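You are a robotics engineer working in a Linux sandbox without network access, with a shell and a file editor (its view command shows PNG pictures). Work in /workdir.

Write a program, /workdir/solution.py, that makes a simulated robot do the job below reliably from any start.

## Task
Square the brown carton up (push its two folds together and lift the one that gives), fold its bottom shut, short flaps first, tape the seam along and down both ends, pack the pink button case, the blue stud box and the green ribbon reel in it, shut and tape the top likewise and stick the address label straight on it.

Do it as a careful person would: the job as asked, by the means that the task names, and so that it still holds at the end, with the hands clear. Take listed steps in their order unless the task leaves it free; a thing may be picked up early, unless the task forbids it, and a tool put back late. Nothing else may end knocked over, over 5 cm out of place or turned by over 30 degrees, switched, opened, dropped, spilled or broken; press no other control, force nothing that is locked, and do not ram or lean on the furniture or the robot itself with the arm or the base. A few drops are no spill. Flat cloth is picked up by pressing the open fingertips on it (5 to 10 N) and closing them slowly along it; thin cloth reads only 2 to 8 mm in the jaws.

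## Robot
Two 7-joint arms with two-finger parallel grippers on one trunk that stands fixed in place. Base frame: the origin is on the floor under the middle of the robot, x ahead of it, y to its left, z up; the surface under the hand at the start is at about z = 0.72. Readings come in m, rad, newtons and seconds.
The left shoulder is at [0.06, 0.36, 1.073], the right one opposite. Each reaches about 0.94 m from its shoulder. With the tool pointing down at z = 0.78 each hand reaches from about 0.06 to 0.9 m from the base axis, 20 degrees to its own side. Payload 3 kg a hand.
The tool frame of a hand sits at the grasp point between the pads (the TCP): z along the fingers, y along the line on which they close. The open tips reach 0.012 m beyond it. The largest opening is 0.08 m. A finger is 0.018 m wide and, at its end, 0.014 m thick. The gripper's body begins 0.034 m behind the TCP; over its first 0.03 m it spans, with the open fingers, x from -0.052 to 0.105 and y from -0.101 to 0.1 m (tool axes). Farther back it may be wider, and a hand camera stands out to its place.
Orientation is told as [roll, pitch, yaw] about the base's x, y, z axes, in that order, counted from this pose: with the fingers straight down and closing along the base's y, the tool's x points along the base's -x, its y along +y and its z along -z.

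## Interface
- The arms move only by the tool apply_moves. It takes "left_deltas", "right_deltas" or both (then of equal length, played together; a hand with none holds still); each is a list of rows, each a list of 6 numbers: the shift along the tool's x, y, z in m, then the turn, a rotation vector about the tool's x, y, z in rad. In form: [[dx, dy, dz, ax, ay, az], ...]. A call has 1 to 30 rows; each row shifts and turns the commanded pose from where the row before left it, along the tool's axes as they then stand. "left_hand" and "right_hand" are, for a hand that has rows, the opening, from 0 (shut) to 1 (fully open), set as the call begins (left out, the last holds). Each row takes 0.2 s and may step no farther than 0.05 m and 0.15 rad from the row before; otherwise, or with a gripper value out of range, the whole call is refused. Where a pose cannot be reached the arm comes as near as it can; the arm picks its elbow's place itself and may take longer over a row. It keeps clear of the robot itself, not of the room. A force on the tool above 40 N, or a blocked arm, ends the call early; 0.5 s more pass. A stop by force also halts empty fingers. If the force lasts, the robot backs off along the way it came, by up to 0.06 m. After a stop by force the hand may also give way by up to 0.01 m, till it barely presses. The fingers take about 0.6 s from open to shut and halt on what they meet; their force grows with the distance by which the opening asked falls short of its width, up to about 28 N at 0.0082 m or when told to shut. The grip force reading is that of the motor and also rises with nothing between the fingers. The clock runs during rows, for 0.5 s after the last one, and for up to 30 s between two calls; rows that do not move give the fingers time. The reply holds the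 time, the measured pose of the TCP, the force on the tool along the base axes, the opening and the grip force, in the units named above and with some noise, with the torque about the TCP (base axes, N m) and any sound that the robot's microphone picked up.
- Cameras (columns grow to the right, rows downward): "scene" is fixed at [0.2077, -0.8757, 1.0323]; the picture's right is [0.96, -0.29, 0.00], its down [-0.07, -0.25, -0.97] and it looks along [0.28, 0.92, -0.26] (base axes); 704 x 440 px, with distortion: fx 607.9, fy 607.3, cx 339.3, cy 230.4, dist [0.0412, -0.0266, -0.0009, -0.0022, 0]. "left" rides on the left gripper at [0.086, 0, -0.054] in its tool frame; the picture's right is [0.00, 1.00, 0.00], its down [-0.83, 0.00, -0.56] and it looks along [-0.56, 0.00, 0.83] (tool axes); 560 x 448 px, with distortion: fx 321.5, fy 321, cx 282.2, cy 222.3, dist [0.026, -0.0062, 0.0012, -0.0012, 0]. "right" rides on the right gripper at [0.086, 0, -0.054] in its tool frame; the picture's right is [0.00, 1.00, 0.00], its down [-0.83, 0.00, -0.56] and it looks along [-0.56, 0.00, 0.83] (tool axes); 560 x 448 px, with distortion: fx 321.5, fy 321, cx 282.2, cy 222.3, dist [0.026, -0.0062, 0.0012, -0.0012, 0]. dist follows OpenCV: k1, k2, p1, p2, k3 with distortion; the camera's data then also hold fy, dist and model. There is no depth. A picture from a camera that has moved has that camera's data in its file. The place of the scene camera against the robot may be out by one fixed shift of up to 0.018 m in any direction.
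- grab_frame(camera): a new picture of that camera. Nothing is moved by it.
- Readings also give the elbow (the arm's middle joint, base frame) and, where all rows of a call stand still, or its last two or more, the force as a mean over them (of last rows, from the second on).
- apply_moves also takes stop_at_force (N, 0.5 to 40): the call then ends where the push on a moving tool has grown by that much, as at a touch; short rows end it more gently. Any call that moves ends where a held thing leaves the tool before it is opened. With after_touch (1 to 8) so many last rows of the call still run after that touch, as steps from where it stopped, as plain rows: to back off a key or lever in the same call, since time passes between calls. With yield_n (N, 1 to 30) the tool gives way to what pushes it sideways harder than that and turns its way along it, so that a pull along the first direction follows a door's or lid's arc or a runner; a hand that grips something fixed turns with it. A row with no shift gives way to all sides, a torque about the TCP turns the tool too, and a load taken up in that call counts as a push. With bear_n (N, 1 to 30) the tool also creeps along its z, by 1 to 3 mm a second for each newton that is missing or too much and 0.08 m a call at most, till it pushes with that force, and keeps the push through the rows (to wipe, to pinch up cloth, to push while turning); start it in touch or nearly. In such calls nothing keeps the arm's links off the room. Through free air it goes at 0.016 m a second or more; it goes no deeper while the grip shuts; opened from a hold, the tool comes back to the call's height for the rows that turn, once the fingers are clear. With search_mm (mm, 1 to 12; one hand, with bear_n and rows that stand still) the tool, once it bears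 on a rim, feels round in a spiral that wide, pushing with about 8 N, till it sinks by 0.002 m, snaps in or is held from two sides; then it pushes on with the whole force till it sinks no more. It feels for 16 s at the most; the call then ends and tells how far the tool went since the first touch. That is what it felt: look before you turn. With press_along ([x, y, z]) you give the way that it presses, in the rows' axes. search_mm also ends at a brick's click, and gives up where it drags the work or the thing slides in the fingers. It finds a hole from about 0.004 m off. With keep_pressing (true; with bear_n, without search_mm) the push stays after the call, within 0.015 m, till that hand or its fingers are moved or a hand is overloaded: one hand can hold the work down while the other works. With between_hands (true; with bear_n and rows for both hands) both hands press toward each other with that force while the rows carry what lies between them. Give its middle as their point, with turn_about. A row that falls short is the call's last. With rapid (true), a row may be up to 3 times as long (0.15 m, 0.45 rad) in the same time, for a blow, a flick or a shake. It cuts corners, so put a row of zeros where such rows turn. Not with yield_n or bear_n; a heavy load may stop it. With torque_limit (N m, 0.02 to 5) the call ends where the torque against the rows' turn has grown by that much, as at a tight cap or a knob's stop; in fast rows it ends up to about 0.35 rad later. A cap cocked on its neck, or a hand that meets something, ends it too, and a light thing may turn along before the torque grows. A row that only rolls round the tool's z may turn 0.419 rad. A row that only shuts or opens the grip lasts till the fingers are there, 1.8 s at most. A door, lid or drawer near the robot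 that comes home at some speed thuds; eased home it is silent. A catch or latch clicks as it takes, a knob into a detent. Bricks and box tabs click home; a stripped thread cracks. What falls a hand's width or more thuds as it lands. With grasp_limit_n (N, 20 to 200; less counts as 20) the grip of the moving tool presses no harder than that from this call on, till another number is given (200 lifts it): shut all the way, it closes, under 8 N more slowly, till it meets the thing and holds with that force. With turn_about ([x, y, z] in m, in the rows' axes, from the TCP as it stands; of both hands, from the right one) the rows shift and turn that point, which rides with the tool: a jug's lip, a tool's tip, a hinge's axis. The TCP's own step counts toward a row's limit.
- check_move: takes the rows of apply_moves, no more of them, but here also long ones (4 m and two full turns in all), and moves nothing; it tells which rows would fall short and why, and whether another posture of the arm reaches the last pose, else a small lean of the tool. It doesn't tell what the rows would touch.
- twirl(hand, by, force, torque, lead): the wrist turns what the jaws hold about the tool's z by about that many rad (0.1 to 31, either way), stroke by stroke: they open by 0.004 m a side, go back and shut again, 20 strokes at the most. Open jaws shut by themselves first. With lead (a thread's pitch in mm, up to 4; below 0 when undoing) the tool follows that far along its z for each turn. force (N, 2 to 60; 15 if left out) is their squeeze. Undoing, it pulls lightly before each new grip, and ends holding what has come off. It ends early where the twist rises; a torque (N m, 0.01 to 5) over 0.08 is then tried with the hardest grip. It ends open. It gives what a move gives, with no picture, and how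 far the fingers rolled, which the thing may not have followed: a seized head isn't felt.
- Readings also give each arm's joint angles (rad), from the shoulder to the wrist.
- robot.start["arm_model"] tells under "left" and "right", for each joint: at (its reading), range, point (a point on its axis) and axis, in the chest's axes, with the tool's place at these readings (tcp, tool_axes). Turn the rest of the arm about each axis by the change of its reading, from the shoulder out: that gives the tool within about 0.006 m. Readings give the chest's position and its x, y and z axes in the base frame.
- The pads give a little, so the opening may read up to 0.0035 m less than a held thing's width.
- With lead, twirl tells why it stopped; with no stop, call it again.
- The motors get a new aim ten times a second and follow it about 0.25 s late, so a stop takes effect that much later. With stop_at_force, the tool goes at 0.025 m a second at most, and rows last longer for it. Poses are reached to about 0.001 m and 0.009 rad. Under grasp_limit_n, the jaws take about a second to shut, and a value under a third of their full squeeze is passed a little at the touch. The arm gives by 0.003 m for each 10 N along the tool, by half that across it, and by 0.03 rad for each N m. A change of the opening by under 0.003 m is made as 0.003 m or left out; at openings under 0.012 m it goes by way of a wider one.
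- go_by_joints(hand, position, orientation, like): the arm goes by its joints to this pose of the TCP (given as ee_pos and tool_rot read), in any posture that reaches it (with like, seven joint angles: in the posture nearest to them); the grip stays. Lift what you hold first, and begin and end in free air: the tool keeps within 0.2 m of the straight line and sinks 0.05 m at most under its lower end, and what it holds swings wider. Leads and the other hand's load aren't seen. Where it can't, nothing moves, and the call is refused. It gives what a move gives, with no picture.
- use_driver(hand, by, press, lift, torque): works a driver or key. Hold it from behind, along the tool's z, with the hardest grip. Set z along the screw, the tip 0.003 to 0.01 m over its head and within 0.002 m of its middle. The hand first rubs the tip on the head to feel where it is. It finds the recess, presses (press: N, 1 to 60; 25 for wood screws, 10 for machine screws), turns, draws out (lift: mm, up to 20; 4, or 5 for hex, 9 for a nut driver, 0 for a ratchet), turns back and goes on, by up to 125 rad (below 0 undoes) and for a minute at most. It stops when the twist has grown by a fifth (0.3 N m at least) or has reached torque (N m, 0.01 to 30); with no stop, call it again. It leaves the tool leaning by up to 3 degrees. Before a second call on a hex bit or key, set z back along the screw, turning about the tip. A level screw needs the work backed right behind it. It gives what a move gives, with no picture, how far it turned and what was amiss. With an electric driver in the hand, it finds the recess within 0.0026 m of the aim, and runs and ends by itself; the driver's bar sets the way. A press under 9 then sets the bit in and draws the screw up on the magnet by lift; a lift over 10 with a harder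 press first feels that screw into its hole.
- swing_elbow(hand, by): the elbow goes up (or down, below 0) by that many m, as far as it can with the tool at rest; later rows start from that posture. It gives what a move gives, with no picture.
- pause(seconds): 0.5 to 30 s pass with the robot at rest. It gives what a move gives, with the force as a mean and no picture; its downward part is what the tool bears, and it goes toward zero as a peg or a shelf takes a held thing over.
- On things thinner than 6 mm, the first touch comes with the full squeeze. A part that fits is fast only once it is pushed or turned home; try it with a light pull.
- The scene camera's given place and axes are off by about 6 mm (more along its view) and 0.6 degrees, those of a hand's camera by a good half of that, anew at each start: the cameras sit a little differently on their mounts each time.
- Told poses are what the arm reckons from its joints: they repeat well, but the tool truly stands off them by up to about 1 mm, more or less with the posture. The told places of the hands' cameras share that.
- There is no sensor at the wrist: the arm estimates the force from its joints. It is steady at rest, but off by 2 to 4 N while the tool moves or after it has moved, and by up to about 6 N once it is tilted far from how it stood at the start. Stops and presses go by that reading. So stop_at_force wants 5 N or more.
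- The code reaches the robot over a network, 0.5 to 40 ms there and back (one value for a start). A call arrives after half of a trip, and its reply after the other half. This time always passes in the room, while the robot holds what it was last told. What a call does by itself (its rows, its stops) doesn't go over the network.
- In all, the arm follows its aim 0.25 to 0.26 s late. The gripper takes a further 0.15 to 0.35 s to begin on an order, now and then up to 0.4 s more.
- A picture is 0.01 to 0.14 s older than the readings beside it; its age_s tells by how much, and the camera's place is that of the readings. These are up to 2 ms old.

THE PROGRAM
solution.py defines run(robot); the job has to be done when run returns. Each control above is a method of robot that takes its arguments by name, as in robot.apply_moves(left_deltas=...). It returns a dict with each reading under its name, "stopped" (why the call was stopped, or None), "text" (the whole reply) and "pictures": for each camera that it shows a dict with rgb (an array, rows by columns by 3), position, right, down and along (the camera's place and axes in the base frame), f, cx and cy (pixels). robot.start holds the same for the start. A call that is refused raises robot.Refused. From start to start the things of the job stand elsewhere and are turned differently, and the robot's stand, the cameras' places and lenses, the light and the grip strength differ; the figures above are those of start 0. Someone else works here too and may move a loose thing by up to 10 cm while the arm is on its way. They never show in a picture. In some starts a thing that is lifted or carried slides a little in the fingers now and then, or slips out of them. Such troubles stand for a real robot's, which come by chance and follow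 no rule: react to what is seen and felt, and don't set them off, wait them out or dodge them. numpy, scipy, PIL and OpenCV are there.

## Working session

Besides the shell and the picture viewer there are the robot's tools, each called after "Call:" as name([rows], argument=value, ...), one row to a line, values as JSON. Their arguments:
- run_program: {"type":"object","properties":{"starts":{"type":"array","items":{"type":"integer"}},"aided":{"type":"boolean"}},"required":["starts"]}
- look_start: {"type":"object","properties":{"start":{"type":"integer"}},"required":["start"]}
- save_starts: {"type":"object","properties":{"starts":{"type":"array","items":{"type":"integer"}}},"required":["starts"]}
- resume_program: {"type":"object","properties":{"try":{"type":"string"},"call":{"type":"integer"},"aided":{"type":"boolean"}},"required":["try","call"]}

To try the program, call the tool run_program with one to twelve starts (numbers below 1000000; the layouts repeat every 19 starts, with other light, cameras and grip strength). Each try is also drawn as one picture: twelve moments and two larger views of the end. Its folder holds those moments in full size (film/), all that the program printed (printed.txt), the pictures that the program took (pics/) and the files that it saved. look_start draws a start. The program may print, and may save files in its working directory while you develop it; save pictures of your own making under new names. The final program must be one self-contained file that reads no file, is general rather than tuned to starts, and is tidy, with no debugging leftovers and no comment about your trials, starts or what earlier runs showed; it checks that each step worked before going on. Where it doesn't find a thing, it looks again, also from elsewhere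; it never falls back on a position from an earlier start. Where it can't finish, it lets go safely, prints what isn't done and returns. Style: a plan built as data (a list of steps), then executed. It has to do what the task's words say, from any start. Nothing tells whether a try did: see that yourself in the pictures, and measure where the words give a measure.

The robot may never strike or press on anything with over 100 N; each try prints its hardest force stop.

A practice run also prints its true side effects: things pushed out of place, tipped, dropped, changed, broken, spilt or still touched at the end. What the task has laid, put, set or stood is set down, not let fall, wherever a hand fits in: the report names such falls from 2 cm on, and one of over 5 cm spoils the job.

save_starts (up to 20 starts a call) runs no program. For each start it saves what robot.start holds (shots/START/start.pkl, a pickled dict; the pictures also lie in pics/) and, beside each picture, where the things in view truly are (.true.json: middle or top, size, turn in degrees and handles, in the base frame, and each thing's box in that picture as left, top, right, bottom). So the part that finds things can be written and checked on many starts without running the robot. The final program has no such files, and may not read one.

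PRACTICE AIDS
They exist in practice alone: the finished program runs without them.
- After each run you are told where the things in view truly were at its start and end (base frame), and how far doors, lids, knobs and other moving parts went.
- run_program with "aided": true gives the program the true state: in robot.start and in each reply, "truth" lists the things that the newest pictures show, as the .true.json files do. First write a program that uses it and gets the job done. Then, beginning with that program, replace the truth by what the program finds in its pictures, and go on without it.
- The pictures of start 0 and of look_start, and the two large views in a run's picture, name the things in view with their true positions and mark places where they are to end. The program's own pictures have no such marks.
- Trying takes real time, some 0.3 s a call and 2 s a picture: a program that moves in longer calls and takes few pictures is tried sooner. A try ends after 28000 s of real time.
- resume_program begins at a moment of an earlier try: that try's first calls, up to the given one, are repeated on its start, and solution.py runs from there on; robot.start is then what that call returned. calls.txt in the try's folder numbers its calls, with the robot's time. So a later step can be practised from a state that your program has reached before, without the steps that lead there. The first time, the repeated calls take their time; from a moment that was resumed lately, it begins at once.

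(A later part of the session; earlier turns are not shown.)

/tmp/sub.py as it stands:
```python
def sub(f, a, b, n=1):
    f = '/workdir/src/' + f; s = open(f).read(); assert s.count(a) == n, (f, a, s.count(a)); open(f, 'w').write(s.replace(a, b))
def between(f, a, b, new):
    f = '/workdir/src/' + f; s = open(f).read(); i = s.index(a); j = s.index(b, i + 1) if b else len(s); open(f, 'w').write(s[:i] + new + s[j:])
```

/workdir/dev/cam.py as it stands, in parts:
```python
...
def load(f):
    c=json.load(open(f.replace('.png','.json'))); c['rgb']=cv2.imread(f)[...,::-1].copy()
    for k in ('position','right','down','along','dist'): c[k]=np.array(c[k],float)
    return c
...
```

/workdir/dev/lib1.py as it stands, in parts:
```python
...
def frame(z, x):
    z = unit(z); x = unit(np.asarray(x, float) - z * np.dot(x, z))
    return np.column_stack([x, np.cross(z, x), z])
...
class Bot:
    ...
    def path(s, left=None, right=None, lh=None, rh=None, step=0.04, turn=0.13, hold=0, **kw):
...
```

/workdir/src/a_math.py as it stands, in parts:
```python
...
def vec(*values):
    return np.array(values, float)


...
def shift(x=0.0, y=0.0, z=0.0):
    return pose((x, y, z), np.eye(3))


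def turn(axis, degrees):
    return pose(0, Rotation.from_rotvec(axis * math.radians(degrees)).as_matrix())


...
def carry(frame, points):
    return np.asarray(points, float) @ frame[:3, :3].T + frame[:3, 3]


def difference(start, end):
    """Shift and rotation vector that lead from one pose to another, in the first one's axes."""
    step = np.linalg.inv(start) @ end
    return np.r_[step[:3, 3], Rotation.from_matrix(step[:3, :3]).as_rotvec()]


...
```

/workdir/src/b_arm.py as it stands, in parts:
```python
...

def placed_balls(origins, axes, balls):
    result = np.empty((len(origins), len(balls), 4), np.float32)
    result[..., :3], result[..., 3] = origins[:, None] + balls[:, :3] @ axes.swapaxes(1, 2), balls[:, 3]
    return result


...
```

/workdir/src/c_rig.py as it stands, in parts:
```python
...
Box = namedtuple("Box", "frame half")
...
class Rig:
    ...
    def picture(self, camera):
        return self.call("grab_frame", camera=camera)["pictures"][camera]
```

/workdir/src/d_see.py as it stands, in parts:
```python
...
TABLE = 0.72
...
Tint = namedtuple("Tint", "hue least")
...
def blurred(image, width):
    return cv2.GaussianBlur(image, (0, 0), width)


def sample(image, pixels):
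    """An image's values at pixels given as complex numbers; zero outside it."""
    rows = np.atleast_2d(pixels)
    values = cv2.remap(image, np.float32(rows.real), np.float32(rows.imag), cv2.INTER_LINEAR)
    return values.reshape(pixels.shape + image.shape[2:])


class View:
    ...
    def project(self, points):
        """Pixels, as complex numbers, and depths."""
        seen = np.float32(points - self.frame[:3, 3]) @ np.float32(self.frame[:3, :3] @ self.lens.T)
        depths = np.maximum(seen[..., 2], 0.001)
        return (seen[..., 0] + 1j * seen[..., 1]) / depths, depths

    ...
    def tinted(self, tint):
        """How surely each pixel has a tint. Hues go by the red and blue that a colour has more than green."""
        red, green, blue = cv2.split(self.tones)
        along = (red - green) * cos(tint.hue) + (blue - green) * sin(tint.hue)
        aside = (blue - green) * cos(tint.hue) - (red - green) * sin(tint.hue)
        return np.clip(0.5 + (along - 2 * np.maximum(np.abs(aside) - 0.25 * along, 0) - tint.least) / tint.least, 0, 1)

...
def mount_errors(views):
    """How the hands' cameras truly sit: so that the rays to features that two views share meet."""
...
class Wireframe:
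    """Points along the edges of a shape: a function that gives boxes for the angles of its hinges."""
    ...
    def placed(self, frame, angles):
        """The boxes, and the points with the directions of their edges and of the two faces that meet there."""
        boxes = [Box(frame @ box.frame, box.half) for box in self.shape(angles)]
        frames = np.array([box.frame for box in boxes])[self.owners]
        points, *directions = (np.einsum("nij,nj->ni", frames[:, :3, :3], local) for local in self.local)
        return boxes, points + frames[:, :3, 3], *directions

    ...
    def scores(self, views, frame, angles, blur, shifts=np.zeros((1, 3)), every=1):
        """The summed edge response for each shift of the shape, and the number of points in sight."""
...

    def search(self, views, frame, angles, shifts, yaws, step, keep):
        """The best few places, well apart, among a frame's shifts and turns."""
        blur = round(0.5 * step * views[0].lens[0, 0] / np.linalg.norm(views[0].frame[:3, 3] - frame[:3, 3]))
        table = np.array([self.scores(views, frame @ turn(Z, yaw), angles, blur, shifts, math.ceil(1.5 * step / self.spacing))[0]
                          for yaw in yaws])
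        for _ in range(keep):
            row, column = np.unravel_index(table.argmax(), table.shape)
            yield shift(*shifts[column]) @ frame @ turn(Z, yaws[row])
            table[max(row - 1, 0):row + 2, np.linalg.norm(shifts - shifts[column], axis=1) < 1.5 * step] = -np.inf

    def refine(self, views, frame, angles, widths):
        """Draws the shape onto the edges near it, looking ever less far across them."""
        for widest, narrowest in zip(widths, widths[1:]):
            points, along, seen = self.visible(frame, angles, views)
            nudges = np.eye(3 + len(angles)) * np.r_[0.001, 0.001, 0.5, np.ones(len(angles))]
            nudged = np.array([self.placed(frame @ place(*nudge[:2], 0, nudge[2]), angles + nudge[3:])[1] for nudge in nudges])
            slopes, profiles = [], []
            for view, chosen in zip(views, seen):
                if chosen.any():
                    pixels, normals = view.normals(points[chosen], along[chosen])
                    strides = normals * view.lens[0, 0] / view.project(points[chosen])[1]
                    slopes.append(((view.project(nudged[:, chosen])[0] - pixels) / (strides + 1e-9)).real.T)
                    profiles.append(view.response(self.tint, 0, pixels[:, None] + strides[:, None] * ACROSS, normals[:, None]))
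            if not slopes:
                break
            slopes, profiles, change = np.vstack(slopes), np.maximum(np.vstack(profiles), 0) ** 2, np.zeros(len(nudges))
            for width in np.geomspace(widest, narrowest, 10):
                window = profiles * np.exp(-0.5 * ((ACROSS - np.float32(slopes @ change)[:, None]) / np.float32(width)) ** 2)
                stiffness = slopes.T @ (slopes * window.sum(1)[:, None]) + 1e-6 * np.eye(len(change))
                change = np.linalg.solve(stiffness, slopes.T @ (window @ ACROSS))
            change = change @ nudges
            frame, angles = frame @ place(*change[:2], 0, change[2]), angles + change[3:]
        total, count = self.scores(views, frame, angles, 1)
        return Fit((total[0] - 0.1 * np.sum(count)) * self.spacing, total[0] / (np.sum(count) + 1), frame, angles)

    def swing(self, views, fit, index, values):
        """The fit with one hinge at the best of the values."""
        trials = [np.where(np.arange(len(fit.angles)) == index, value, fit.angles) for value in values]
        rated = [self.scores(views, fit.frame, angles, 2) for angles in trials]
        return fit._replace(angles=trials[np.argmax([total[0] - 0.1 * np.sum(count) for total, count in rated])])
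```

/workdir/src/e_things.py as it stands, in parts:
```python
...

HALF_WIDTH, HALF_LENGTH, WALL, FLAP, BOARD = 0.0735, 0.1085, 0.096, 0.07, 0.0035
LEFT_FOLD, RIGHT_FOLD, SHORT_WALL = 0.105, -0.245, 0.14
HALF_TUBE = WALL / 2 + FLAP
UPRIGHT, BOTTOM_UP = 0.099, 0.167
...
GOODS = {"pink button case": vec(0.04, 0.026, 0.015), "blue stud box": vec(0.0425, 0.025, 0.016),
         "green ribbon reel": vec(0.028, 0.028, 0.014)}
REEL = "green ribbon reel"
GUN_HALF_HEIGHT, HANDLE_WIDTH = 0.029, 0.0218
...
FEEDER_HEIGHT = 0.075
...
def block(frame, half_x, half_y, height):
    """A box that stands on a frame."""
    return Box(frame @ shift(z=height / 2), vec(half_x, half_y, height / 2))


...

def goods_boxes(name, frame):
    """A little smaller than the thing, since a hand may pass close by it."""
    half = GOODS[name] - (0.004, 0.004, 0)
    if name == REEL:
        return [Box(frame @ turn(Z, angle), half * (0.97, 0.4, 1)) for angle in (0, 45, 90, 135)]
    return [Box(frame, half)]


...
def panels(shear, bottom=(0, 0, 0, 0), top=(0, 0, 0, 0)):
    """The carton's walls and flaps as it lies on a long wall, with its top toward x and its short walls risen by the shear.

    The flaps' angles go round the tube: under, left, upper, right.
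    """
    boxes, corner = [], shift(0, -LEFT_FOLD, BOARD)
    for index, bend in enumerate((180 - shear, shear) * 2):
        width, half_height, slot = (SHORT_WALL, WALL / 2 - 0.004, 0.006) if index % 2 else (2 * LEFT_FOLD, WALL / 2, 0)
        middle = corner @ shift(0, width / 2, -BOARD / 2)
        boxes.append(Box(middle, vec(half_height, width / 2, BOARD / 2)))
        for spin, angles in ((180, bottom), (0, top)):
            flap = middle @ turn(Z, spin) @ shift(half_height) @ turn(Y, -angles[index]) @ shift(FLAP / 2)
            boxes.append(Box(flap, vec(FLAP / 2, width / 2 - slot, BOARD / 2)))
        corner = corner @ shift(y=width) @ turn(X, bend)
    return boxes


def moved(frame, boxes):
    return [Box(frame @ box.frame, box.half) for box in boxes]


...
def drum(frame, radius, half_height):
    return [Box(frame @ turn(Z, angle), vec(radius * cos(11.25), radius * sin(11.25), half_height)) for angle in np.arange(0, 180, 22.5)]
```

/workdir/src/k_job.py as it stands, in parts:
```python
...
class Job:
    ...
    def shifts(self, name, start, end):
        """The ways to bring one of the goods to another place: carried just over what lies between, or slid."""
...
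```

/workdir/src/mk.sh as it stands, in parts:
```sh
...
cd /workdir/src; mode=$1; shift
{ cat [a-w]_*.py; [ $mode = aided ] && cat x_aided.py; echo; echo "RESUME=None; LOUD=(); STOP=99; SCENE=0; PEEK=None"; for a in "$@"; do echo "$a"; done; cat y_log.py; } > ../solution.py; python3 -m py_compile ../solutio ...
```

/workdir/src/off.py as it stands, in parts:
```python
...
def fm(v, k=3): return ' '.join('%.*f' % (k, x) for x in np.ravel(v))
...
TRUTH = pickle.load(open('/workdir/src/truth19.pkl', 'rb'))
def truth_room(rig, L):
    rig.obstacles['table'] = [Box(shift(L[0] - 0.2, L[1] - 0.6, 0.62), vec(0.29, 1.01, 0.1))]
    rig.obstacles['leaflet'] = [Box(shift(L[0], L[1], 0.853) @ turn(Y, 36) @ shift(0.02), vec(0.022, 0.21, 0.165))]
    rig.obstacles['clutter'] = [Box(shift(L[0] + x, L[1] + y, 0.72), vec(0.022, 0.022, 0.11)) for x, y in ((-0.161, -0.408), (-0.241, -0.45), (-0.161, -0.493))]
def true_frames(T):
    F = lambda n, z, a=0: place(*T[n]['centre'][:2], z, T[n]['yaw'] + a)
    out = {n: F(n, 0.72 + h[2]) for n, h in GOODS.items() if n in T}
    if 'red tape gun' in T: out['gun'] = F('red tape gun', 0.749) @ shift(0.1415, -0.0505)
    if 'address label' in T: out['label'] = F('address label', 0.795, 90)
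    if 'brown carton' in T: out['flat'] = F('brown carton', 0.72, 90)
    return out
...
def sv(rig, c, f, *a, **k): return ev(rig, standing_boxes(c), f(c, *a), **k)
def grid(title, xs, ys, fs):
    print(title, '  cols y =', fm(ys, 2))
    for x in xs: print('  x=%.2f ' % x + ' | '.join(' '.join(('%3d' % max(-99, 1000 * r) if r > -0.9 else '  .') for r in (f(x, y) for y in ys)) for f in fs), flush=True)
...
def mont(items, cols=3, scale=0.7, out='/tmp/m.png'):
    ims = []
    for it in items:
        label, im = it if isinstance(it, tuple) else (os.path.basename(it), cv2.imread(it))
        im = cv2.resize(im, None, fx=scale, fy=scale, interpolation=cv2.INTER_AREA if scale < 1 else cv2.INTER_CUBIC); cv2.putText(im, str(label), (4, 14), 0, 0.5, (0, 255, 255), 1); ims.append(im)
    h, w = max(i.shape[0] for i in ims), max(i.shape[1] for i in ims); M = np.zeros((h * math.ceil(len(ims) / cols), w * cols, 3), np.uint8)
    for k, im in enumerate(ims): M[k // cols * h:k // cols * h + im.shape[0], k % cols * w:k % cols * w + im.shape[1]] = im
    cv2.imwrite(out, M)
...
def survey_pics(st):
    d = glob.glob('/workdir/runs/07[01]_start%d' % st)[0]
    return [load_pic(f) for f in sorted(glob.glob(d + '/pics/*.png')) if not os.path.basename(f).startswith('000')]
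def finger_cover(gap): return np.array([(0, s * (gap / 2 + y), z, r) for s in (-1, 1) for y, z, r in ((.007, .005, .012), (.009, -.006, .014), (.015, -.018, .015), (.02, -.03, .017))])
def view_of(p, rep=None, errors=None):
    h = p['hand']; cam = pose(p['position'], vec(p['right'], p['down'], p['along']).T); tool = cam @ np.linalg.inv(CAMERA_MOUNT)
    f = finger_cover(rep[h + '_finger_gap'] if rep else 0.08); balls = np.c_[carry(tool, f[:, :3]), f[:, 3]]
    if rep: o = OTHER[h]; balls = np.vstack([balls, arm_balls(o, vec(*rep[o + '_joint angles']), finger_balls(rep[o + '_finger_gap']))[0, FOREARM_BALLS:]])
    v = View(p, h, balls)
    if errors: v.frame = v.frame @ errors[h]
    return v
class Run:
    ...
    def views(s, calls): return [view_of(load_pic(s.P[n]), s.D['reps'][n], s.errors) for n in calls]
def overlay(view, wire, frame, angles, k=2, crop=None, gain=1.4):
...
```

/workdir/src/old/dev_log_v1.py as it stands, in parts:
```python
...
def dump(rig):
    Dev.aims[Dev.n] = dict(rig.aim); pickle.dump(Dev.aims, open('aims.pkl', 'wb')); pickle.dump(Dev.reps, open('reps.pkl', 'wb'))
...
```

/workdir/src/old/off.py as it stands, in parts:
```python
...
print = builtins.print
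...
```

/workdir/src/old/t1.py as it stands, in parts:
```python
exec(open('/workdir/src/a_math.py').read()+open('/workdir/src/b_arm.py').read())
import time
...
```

```bash
cd /workdir; python3 - <<'E'
exec(open('/tmp/sub.py').read())
sub('e_things.py','0.096, 0.07, 0.0035','0.096, 0.0717, 0.0035')
sub('e_things.py','HALF_TUBE = WALL / 2 + FLAP','HALF_TUBE = 0.119')
sub('e_things.py','''width, half_height, slot = (SHORT_WALL, WALL / 2 - 0.004, 0.006) if index % 2 else (2 * LEFT_FOLD, WALL / 2, 0)''','''width, half_height = (SHORT_WALL, WALL / 2 - 0.004) if index % 2 else (2 * LEFT_FOLD, WALL / 2)''')
sub('e_things.py','width / 2 - slot','width / 2 - 0.003')
E
cat > /tmp/dim.py <<'E'
exec(open('/workdir/src/off.py').read())
T_={'pink button case':Tint(21,0.16),'blue stud box':Tint(125,0.22),REEL:Tint(202,0.25),'gun':Tint(-5,0.45),'label':None,'leaflet':None,'table':Tint(-64,0.17)}
Qs={'pink button case':dict(x=.037,y=.024,z=.013,c=0),'blue stud box':dict(x=.0425,y=.025,z=.016,c=0),REEL:dict(r=.0255,z=.0135,r2=.023,h=.011),
 'gun':dict(a=-.296,b=-.164,y=.033,w=.011,h=.016,cx=-.106,cy=.06,r=.036,z=.029),'label':dict(x=.057,y=.038,a=-.033,b=.085,w=.06,t=-.001),'leaflet':dict(w=.21,l=.327,a=.036,z=0.0,t=.0015),'table':dict(t=.03,z=0)}
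def shape(n):
    Q=Qs[n]
    if n==REEL: return drum(shift(z=Q['z']),Q['r'],.0005)+drum(np.eye(4),Q['r2'],Q['h'])
    if n in GOODS: return [Box(shift(z=Q['c']),vec(Q['x'],Q['y'],Q['z']))]
    if n=='gun': return [Box(shift((Q['a']+Q['b'])/2,Q['y']),vec((Q['b']-Q['a'])/2,Q['w'],Q['h']))]+drum(shift(Q['cx'],Q['cy'],Q['z']),Q['r'],.0005)
    if n=='label': return [Box(np.eye(4),vec(Q['x'],Q['y'],.0003)),block(shift((Q['a']+Q['b'])/2,0,-.075),(Q['b']-Q['a'])/2,Q['w'],.075+Q['t'])]
    if n=='leaflet': return [block(shift(z=Q['z'])@turn(Y,Q['a']*1000),Q['t'],Q['w'],Q['l'])]
    if n=='table': return [block(shift(.29,-.6,-Q['t']+Q['z']),.29,.6,Q['t'])]
def sviews(st):
    P=survey_pics(st); V=[view_of(P[k]) for k in (0,1,2,4,5,6)]; f='/tmp/off/cal_s%d.pkl'%st
    if not os.path.exists(f): pickle.dump(mount_errors(V),open(f,'wb'))
    E=pickle.load(open(f,'rb'))
    for v in V: v.frame=v.frame@E[v.hand]
    return V
def frames(st):
    F=true_frames(TRUTH[st]); L=TRUTH[st]['leaflet']['centre']; F['leaflet']=shift(L[0]-.096,L[1],.72); F['table']=shift(L[0]-.49,L[1]+.41,.72); return F
if __name__=='__main__':
  S={st:sviews(st) for st in (0,2,3,7,10,13)}
  for n in [list(Qs)[int(k)] for k in sys.argv[1:]]:
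    Fs={st:frames(st)[n] for st in S}; Q=Qs[n]
    def total(keep=0):
        W=Wireframe(lambda a:shape(n),vec(),T_[n]); t=0
        for st in S:
            f=W.refine(S[st],Fs[st],vec(),(0.004,0.001,0.0007) if keep else (0.001,0.0007)); t+=f.support
            if keep: Fs[st]=f.frame
        return t/len(S)
    for it in range(3):
        total(1)
        for k in Q:
            q=Q[k]; vs=q+vec(-2,-1,0,1,2)*0.001/(1+it//2); r=[]
            for v in vs: Q[k]=v; r.append(total())
            Q[k]=round(vs[np.argmax(r)],5)
    print(n,'%.3f'%total(1),{k:float(v) for k,v in Q.items()}); print('   ',' | '.join(fm(difference(frames(st)[n],Fs[st])[[0,1,5]]*(1000,1000,57.3),1) for st in S),flush=True)
    for V in S.values():
        for v in V: v.fields={k:f for k,f in v.fields.items() if k[0] is None}
E
export OMP_NUM_THREADS=1; python3 /tmp/dim.py 0 1 2 5 > /tmp/o1 2>&1 & sleep 15; python3 /tmp/dim.py 3 4 6 > /tmp/o2 2>&1; wait; cat /tmp/o1 /tmp/o2
```

```text
pink button case 0.200 {'x': 0.034, 'y': 0.0225, 'z': 0.01, 'c': 0.0015}
    1.4 -0.1 -0.4 | -0.4 1.1 0.7 | 1.5 0.5 0.7 | -2.1 -0.3 -0.8 | 2.7 -0.9 -1.5 | -1.7 -0.9 -0.7
blue stud box 0.392 {'x': 0.042, 'y': 0.025, 'z': 0.0145, 'c': 0.001}
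    0.2 -0.6 0.1 | -0.9 1.4 0.3 | -0.6 1.5 0.0 | 0.5 -0.6 -0.2 | -0.5 -0.1 -0.5 | 0.7 -0.0 0.1
green ribbon reel 0.493 {'r': 0.0265, 'z': 0.0145, 'r2': 0.024, 'h': 0.0135}
    -0.8 -0.3 -0.2 | -0.7 -1.5 -0.0 | 0.5 1.1 0.3 | -0.1 -0.2 -0.1 | -1.0 -0.5 -0.1 | 0.3 -0.0 -0.1
leaflet 0.455 {'w': 0.2105, 'l': 0.322, 'a': 0.031, 'z': 0.005, 't': 0.0005}
    -1.7 0.6 0.0 | -0.3 0.4 -0.5 | -1.7 0.6 -0.0 | -2.5 -0.7 0.1 | -2.6 0.7 0.0 | -2.2 0.2 -0.1
gun 0.463 {'a': -0.293, 'b': -0.166, 'y': 0.033, 'w': 0.009, 'h': 0.0135, 'cx': -0.1055, 'cy': 0.0605, 'r': 0.0365, 'z': 0.0255}
    1.4 1.6 0.6 | 0.5 0.0 0.0 | 1.1 1.6 0.5 | -0.3 1.4 0.5 | 0.2 2.6 0.7 | 0.2 1.0 0.5
label 0.439 {'x': 0.058, 'y': 0.039, 'a': -0.029, 'b': 0.0835, 'w': 0.059, 't': -0.0015}
    -0.4 0.7 0.1 | 1.7 0.1 -1.3 | 0.3 -0.2 -0.1 | 0.2 0.1 0.5 | -0.2 0.5 0.0 | 0.7 -0.3 0.3
table 0.280 {'t': 0.025, 'z': 0.0}
    -0.5 -0.9 0.1 | 13.5 9.9 0.0 | -0.7 -0.1 0.0 | -1.5 -7.8 -0.0 | 0.2 -1.8 0.0 | -0.7 -0.9 0.1
```

```bash
cd /workdir; cat > /tmp/v.py <<'E'
__name__='x'; exec(open('/tmp/dim.py').read())
Qs['leaflet'].update({'w': 0.21, 'l': 0.322, 'a': 0.031, 'z': 0.005, 't': 0.0005}); Qs['table'].update(t=.025)
out=[]
for st in (2,7):
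    V=sviews(st); F=frames(st)
    for n,ks in (('leaflet',(2,5,4)),('table',(0,))):
        W=Wireframe(lambda a:shape(n),vec(),T_[n]); f=W.refine(V,F[n],vec(),(0.004,0.001,0.0007)); out+=[(st,overlay(V[k],W,f.frame,vec(),1,gain=1.1)) for k in ks]
mont(out,4,0.8)
E
python3 /tmp/v.py
```

```text
(no output)
```

View /tmp/m.png

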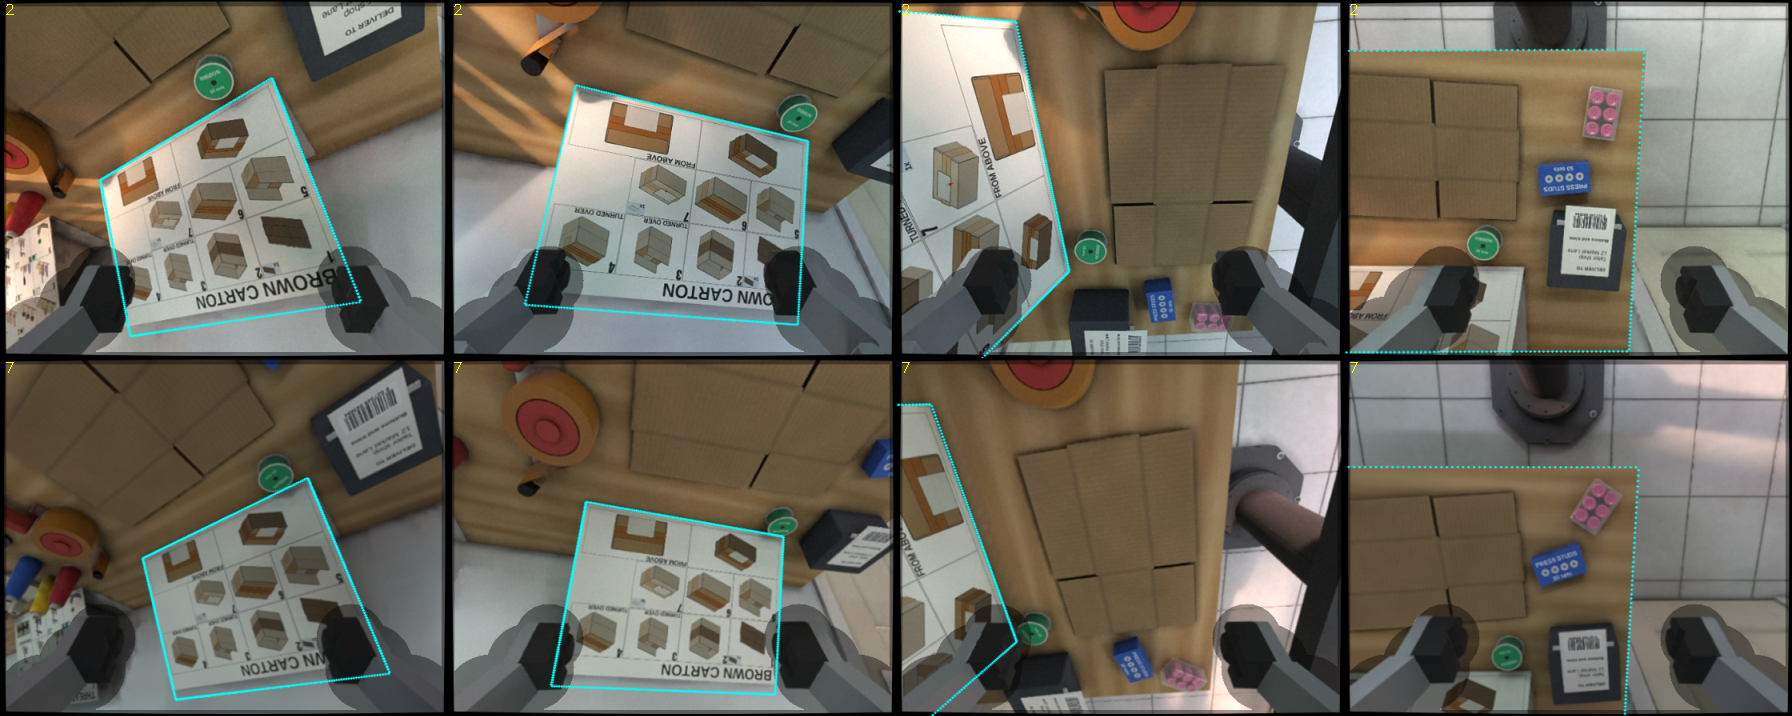

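```bash
cd /workdir; python3 - <<'E'
exec(open('/tmp/sub.py').read())
between('d_see.py','    def search(self','    def refine(self','''    def search(self, views, frame, angles, shifts, swing, step, keep):
        """The best few places, well apart, among a frame's shifts and its turns by up to the swing."""
        points = self.placed(np.eye(4), angles)[1]
        middle = shift(*points.mean(0))
        count = math.ceil(math.radians(swing) * 1.3 * np.linalg.norm(points.std(0)[:2]) / step)
        frames = [frame @ middle @ turn(Z, yaw) @ np.linalg.inv(middle) for yaw in np.linspace(-swing, swing, 2 * count + 1)]
        blur = round(0.45 * step * views[0].lens[0, 0] / min(np.linalg.norm(view.frame[:3, 3] - frame[:3, 3]) for view in views))
        table = np.array([self.scores(views, each, angles, blur, shifts, math.ceil(1.2 * step / self.spacing))[0] for each in frames])
        for _ in range(keep):
            row, column = np.unravel_index(table.argmax(), table.shape)
            yield shift(*shifts[column]) @ frames[row]
            table[max(row - 1, 0):row + 2, np.linalg.norm(shifts - shifts[column], axis=1) < 1.5 * step] = -np.inf

''')
sub('e_things.py','''def goods_boxes(name''','''def table_boxes(corner, thickness=0.2):
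    """The table's frame sits at its near left corner."""
    return [block(corner @ shift(0.29, -1, -thickness), 0.29, 1, thickness)]


def leaflet_boxes(frame, thickness=0.044):
    """The leaflet's frame sits in the middle of its lower edge."""
    return [block(frame @ shift(z=0.005) @ turn(Y, 30) @ shift(thickness / 2), thickness / 2, 0.21, 0.297)]


def goods_boxes(name''')
sub('off.py',"[Box(shift(L[0], L[1], 0.853) @ turn(Y, 36) @ shift(0.02), vec(0.022, 0.21, 0.165))]","leaflet_boxes(shift(L[0] - 0.098, L[1], 0.72))")
sub('x_aided.py',"[Box(shift(L[0], L[1], 0.853) @ turn(Y, 36) @ shift(0.02), vec(0.022, 0.21, 0.165))]","leaflet_boxes(shift(L[0] - 0.098, L[1], 0.72))")
sub('b_arm.py','''def placed_balls(''','''def finger_cover(gap):
    """Balls that cover the fingers in their own camera's picture."""
    return np.array([(0, side * (gap / 2 + y), z, radius) for side in (-1, 1)
                     for y, z, radius in ((.007, .004, .011), (.009, -.005, .012), (.015, -.018, .014), (.02, -.03, .017))])


def placed_balls(''')
between('off.py','def finger_cover','def view_of','')
E
cat > src/h_eyes.py <<'E'


# ---------------------------------------------------------------- finding the things

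Look = namedtuple("Look", "shape tint height step swing least angles", defaults=((),))
WOOD, TAPE, RED = Tint(-64, 0.17), Tint(-61, 0.52), Tint(-5, 0.45)
LOOKS = {
    "table": Look(lambda _: table_boxes(np.eye(4), 0.025), WOOD, 0, 0.02, 8, 0.1),
    "leaflet": Look(lambda _: leaflet_boxes(np.eye(4), 0.001), None, 0, 0.016, 25, 0.15),
    "label": Look(lambda _: [Box(np.eye(4), vec(0.0575, 0.0385, 0.0003)), block(shift(0.027, 0, -FEEDER_HEIGHT), 0.057, 0.059, 0.0735)],
                  None, FEEDER_HEIGHT, 0.008, 180, 0.2),
    "tape gun": Look(lambda _: [Box(shift(-0.2295, 0.0335), vec(0.0635, 0.009, 0.0135))] + drum(shift(-0.1055, 0.061, 0.0255), 0.0365, 0.0005),
                     RED, GUN_HALF_HEIGHT, 0.008, 180, 0.2),
    "flat carton": Look(lambda _: panels(2.3), None, 0, 0.01, 180, 0.12),
    "pink button case": Look(lambda _: [Box(shift(z=0.001), vec(0.035, 0.0228, 0.0115))], Tint(21, 0.16), 0.015, 0.005, 90, 0.1),
    "blue stud box": Look(lambda _: [Box(np.eye(4), GOODS["blue stud box"])], Tint(125, 0.22), 0.016, 0.005, 90, 0.2),
    REEL: Look(lambda _: drum(shift(z=0.0138), 0.0262, 0.0005) + drum(np.eye(4), 0.024, 0.013), Tint(202, 0.25), 0.014, 0.005, 0, 0.2),
    "squared carton": Look(lambda angles: panels(*angles), None, 0, 0.008, 20, 0.12, (88,)),
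    "lying carton": Look(lambda angles: moved(shift(0.0346), panels(*angles, bottom=(90,) * 4)), None, 0, 0.008, 20, 0.12, (90,)),
    "carton": Look(None, None, 0, 0.008, 20, 0.12)}
SURVEYED = ("table", "leaflet", "label", "tape gun", "flat carton", *GOODS)


def grid(step, xs, ys, z=0.0):
    return vec(*itertools.product(np.arange(*xs, step), np.arange(*ys, step), [z]))


def tint_share(views, tint, points, blur=1):
    """The mean of a tint at each point, over the views that show the point; and how many do."""
    total = count = 0
    for view in views:
        pixels = view.project(points)[0]
        clear = sample(view.clear, pixels)
        total, count = total + clear * sample(blurred(view.tinted(tint), blur), pixels), count + clear
    return total / np.maximum(count, 0.01), count


def best_fit(wire, views, frames, angles, step):
    return max((wire.refine(views, frame, angles, (0.6 * step, 0.002, 0.0007)) for frame in frames), key=lambda fit: fit.score)


def discover(name, views, table=None):
    """Seeks a thing all over the table; None if it isn't made out."""
    look = LOOKS[name]
    wire = Wireframe(look.shape, vec(), look.tint)
    middle = wire.placed(np.eye(4), vec())[1].mean(0)
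    if name == "table":
        spots = grid(look.step, (0.15, 0.6), (-0.2, 0.7), TABLE) + middle
    else:
        spots = carry(table, grid(look.step, (0.01, 0.58), (-1.2, 0), look.height + middle[2]))
        share, count = tint_share(views, look.tint or WOOD, spots, 5)
        likely = share > (0.1 if name == "tape gun" else 0.3) if look.tint else share > 0.8 if name == "flat carton" else share < 0.6
        spots = spots[likely & (count > 0.5)]
    if not len(spots):
        return None
    centre = np.median(spots, 0)
    frames = wire.search(views, shift(*centre - middle), vec(), spots - centre, look.swing, look.step, 8)
    fit = best_fit(wire, views, frames, vec(), look.step)
    return fit
E
cat > /tmp/v.py <<'E'
__name__='x'; exec(open('/tmp/dim.py').read())
for st in range(int(sys.argv[1]),19,2):
    V=sviews(st); F=frames(st); F['tape gun']=F['gun']; F['flat carton']=F['flat']; table=None; out=[]
    for n in SURVEYED:
        t=time.time(); f=discover(n,V,table)
        if n=='table': table=f.frame
        d=difference(F[n],f.frame)[[0,1,5]]*(1000,1000,57.3)
        if n in GOODS: d[2]=0 if n==REEL else (d[2]+90)%180-90
        out.append('%s %s s%.2f %.1fs'%(n[:4],fm(d,0),f.support,time.time()-t))
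    print(st,' | '.join(out),flush=True)
E
export OMP_NUM_THREADS=1; python3 /tmp/v.py 0 > /tmp/o1 2>&1 & python3 /tmp/v.py 1 > /tmp/o2 2>&1; wait; cat /tmp/o1 /tmp/o2
```

```text
0.02   cols y = -0.20 0.70
Traceback (most recent call last):
  File "/tmp/v.py", line 5, in <module>
    t=time.time(); f=discover(n,V,table)
                     ~~~~~~~~^^^^^^^^^^^
  File "/workdir/src/h_eyes.py", line 48, in discover
    spots = grid(look.step, (0.15, 0.6), (-0.2, 0.7), TABLE) + middle
            ~~~~^^^^^^^^^^^^^^^^^^^^^^^^^^^^^^^^^^^^^^^^^^^^
  File "<string>", line 55, in grid
TypeError: 'float' object is not iterable
0.02   cols y = -0.20 0.70
Traceback (most recent call last):
  File "/tmp/v.py", line 5, in <module>
    t=time.time(); f=discover(n,V,table)
                     ~~~~~~~~^^^^^^^^^^^
  File "/workdir/src/h_eyes.py", line 48, in discover
    spots = grid(look.step, (0.15, 0.6), (-0.2, 0.7), TABLE) + middle
            ~~~~^^^^^^^^^^^^^^^^^^^^^^^^^^^^^^^^^^^^^^^^^^^^
  File "<string>", line 55, in grid
TypeError: 'float' object is not iterable
```

```bash
cd /workdir; sed -i 's/^def grid(title/def ogrid(title/' src/off.py
export OMP_NUM_THREADS=1; python3 /tmp/v.py 0 > /tmp/o1 2>&1 & python3 /tmp/v.py 1 > /tmp/o2 2>&1; wait; cat /tmp/o1 /tmp/o2 | cut -c1-260
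```

```text
0 tabl -1 -1 0 s0.24 1.8s | leaf -2 1 -0 s0.47 1.2s | labe -1 1 0 s0.48 16.7s | tape 1 1 1 s0.49 1.5s | flat -1 0 0 s0.41 15.1s | pink 0 -0 0 s0.25 0.9s | blue 0 -1 0 s0.41 0.6s | gree -1 -0 0 s0.48 0.4s
2 tabl 14 10 0 s0.24 1.5s | leaf -1 1 -1 s0.46 1.2s | labe 1 -0 -1 s0.41 14.7s | tape 0 -1 0 s0.45 1.6s | flat 1 0 -0 s0.34 16.0s | pink 3 1 1 s0.17 1.0s | blue -1 1 0 s0.37 0.7s | gree -1 -2 0 s0.46 0.5s
4 tabl -2 -1 0 s0.25 1.5s | leaf -2 0 0 s0.44 1.2s | labe -0 0 -0 s0.42 16.5s | tape 0 -2 -0 s0.50 1.8s | flat -0 0 -0 s0.36 17.6s | pink 152 906 81 s0.30 1.1s | blue -0 -0 -0 s0.46 0.9s | gree -0 -0 0 s0.48 0.5s
6 tabl 0 1 0 s0.21 1.6s | leaf -2 1 -0 s0.47 1.3s | labe 1 1 1 s0.45 15.9s | tape -1 1 -0 s0.46 1.6s | flat 0 2 -1 s0.36 16.1s | pink 1 -1 1 s0.20 0.8s | blue -2 1 0 s0.36 0.6s | gree -1 1 0 s0.48 0.4s
8 tabl 1 4 -1 s0.05 1.5s | leaf -0 1 0 s0.46 1.2s | labe 85 -294 -72 s0.07 15.4s | tape 2 -2 -0 s0.46 1.5s | flat 1 -0 0 s0.39 15.8s | pink -751 -359 20 s0.16 0.9s | blue 1 1 1 s0.37 0.6s | gree 1 1 0 s0.52 0.4s
10 tabl -0 -2 0 s0.25 1.4s | leaf -3 1 -0 s0.46 1.0s | labe -1 1 -0 s0.40 14.8s | tape 0 2 1 s0.44 1.6s | flat -0 1 0 s0.37 13.8s | pink 1 -1 -1 s0.21 1.2s | blue 0 -0 -1 s0.43 0.7s | gree -1 -1 0 s0.48 0.4s
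12 tabl -0 -1 -0 s0.34 1.5s | leaf -3 1 -0 s0.47 1.1s | labe 0 -1 -0 s0.41 16.5s | tape -0 1 0 s0.45 1.6s | flat 0 1 -0 s0.37 14.8s | pink -0 -1 -1 s0.19 1.0s | blue 1 -0 -1 s0.34 0.9s | gree 0 -0 0 s0.49 0.4s
14 tabl 1 -1 0 s0.23 1.6s | leaf -1 1 -0 s0.45 1.3s | labe 1 1 0 s0.45 15.8s | tape 1 -0 0 s0.49 1.6s | flat 1 -0 0 s0.39 15.7s | pink 467 -686 -59 s0.19 1.0s | blue 0 -1 -0 s0.42 0.7s | gree -0 1 0 s0.48 0.4s
16 tabl 2 -3 -0 s0.21 1.5s | leaf -1 0 0 s0.49 1.3s | labe 1 -1 0 s0.42 16.3s | tape 2 1 1 s0.52 1.5s | flat 1 -1 0 s0.37 14.9s | pink -1 1 1 s0.18 0.9s | blue -2 1 0 s0.38 0.7s | gree 1 1 0 s0.45 0.4s
18 tabl -3 -20 0 s0.25 1.3s | leaf -1 1 -1 s0.48 1.0s | labe 0 -1 0 s0.41 13.8s | tape -0 0 -0 s0.45 1.4s | flat -1 0 0 s0.36 12.5s | pink -0 -0 0 s0.20 0.9s | blue 1 1 0 s0.36 0.7s | gree -1 -0 0 s0.49 0.4s
1 tabl -2 -1 0 s0.25 1.8s | leaf -2 1 0 s0.46 1.2s | labe 0 -0 0 s0.42 15.8s | tape 1 2 1 s0.48 1.6s | flat 0 -1 0 s0.37 16.5s | pink -2 -1 -0 s0.14 0.9s | blue -1 -1 -0 s0.35 0.9s | gree -1 1 0 s0.44 0.5s
3 tabl -1 -0 0 s0.22 1.6s | leaf -2 1 -0 s0.50 1.2s | labe -0 0 -0 s0.42 12.8s | tape 1 1 1 s0.45 1.6s | flat -0 0 -0 s0.37 16.5s | pink 332 -691 -73 s0.15 0.9s | blue -1 2 0 s0.35 0.6s | gree 0 1 0 s0.48 0.4s
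5 tabl 15 -0 -0 s0.18 1.5s | leaf -1 1 0 s0.48 1.2s | labe 1 -0 0 s0.41 15.1s | tape 1 -0 0 s0.46 1.6s | flat 0 1 -1 s0.42 15.4s | pink -1 1 -1 s0.21 0.9s | blue -2 1 0 s0.38 0.7s | gree 1 -0 0 s0.49 0.5s
7 tabl -1 -8 -0 s0.32 1.6s | leaf -3 -1 0 s0.46 1.2s | labe -0 0 1 s0.44 15.7s | tape -0 1 0 s0.48 1.7s | flat 0 1 -0 s0.39 16.7s | pink -1 -0 -1 s0.20 1.1s | blue 1 -1 -0 s0.32 1.1s | gree -0 -0 0 s0.51 0.4s
9 tabl 14 47 -0 s0.29 1.5s | leaf -3 7 -4 s0.40 1.1s | labe -1 1 -1 s0.37 15.2s | tape -0 -0 0 s0.45 1.6s | flat -1 0 -0 s0.31 15.1s | pink -0 1 0 s0.19 1.0s | blue -0 -0 0 s0.35 0.9s | gree -1 -0 0 s0.53 0.4s
11 tabl -2 -1 0 s0.31 1.4s | leaf -2 1 0 s0.45 1.1s | labe -1 0 -0 s0.40 14.4s | tape 2 2 1 s0.46 1.5s | flat -0 -0 -0 s0.35 16.7s | pink 1 -0 -1 s0.20 1.0s | blue -1 1 0 s0.37 1.0s | gree 0 0 0 s0.49 0.4s
13 tabl -1 -1 0 s0.33 1.5s | leaf -2 1 -0 s0.45 1.2s | labe 0 -0 0 s0.44 16.1s | tape 0 0 1 s0.46 1.7s | flat -0 -0 0 s0.37 15.6s | pink -1 -1 -0 s0.20 1.1s | blue 0 0 0 s0.35 1.0s | gree 0 0 0 s0.49 0.4s
15 tabl -0 -0 0 s0.19 1.6s | leaf -3 3 -0 s0.48 1.1s | labe -2 1 1 s0.44 14.7s | tape 1 1 0 s0.45 1.4s | flat -0 1 -0 s0.43 14.9s | pink -1 -1 0 s0.19 0.9s | blue 2 -1 -0 s0.29 0.6s | gree -1 -0 0 s0.49 0.4s
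17 tabl -0 -1 0 s0.21 1.6s | leaf -1 1 -0 s0.47 1.2s | labe -0 0 -0 s0.43 15.5s | tape 1 0 1 s0.49 1.4s | flat -0 -1 0 s0.41 15.1s | pink 1 -0 0 s0.19 1.0s | blue 1 1 0 s0.42 0.7s | gree 1 -0 0 s0.50 0.4s
```

```bash
cd /workdir; cat > /tmp/v2.py <<'E'
__name__='x'; exec(open('/tmp/dim.py').read())
out=[]
for st,ks in ((8,(0,1,4)),(4,(0,1)),(14,(0,3)),(3,(0,))):
    V=sviews(st)
    for k in ks:
        v=V[k]; out.append((st,v.rgb[...,::-1].copy())); out.append(('',np.uint8(255*np.dstack([v.tinted(Tint(21,.16)),v.tinted(WOOD)*.6,v.tinted(RED)]))))
mont(out,4,0.65)
E
python3 /tmp/v2.py
```

```text
(no output)
```

View /tmp/m.png

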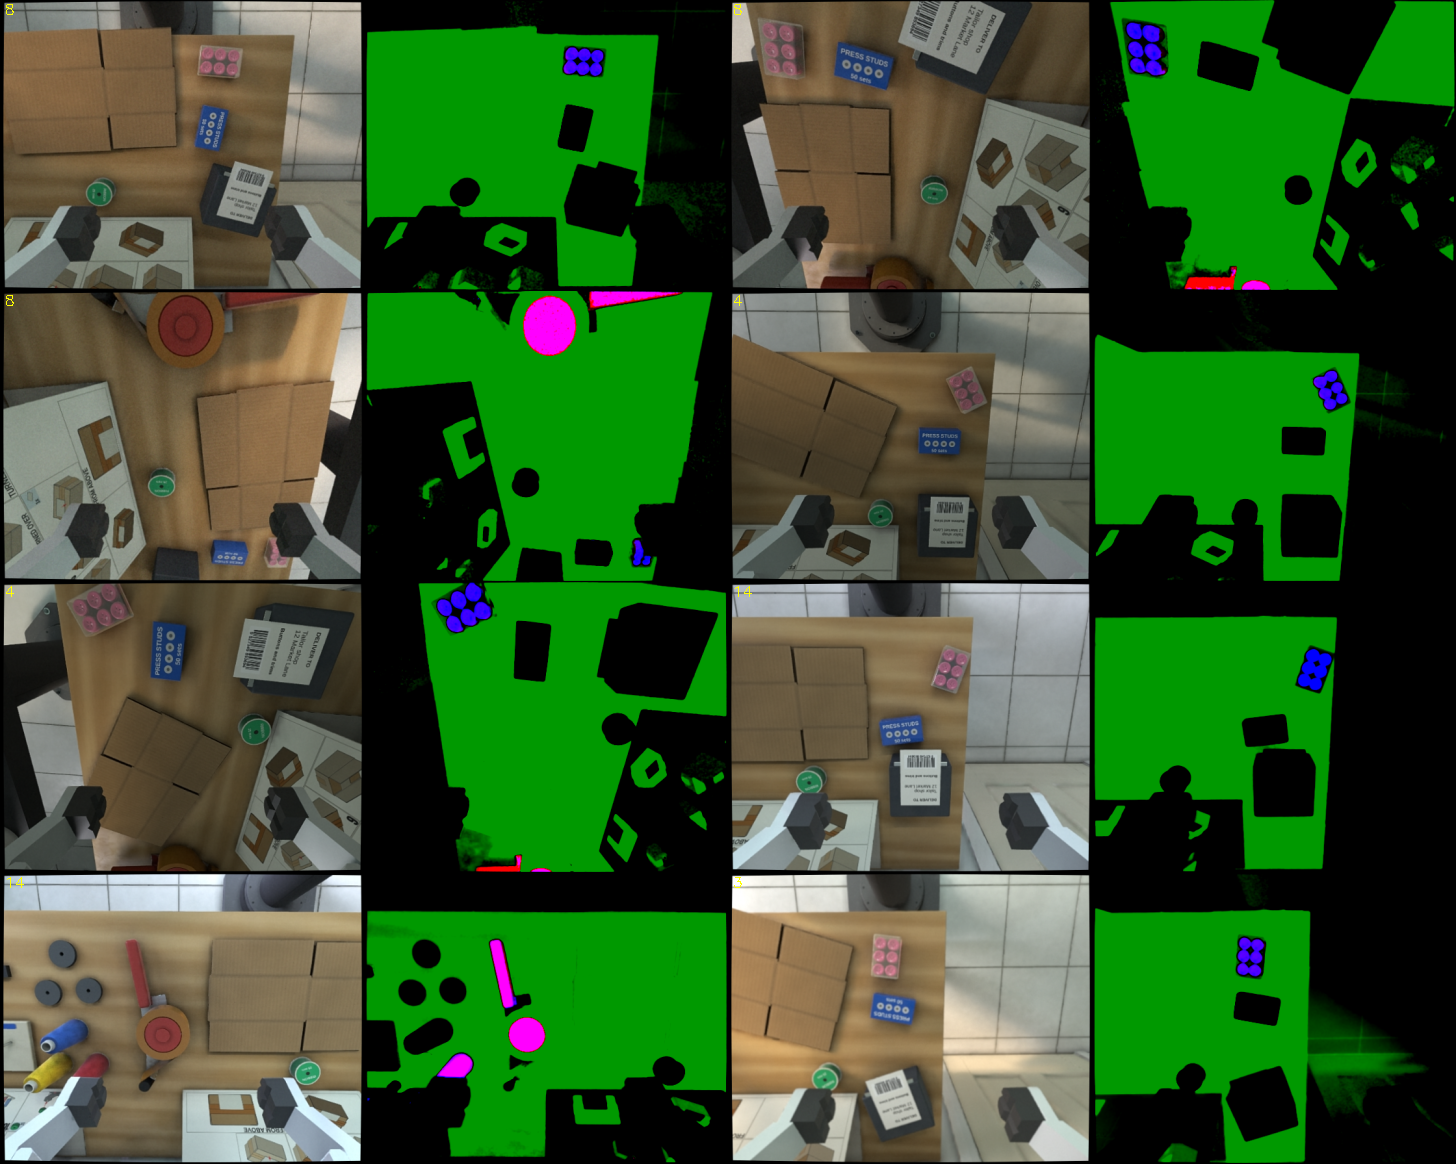

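```bash
cd /workdir; cat > /tmp/v2.py <<'E'
__name__='x'; exec(open('/tmp/dim.py').read())
st=8; V=sviews(st); F=frames(st); print([fm(difference(np.eye(4),e)*1000,1) for e in pickle.load(open('/tmp/off/cal_s8.pkl','rb')).values()])
out=[]
for n in ('table','label'):
    look=LOOKS[n]; W=Wireframe(look.shape,vec(),look.tint); f=W.refine(V,F[n],vec(),(0.006,0.002,0.0007)); print(n,f.score,f.support,fm(difference(F[n],f.frame)*1000,1))
    out+=[(n,overlay(V[k],W,f.frame,vec(),1,gain=1.1)) for k in (0,1,3)]
mont(out,3,0.9)
E
python3 /tmp/v2.py
```

```text
['0.1 2.1 3.9 -4.5 4.1 -0.3', '-2.4 -1.0 2.0 -1.9 0.4 2.1']
table 0.12679683685302734 0.11819252632196757 -0.7 -0.5 0.0 0.0 0.0 1.6
label 0.8809952087402344 0.43311462377995263 0.8 0.2 0.0 0.0 0.0 12.7
```

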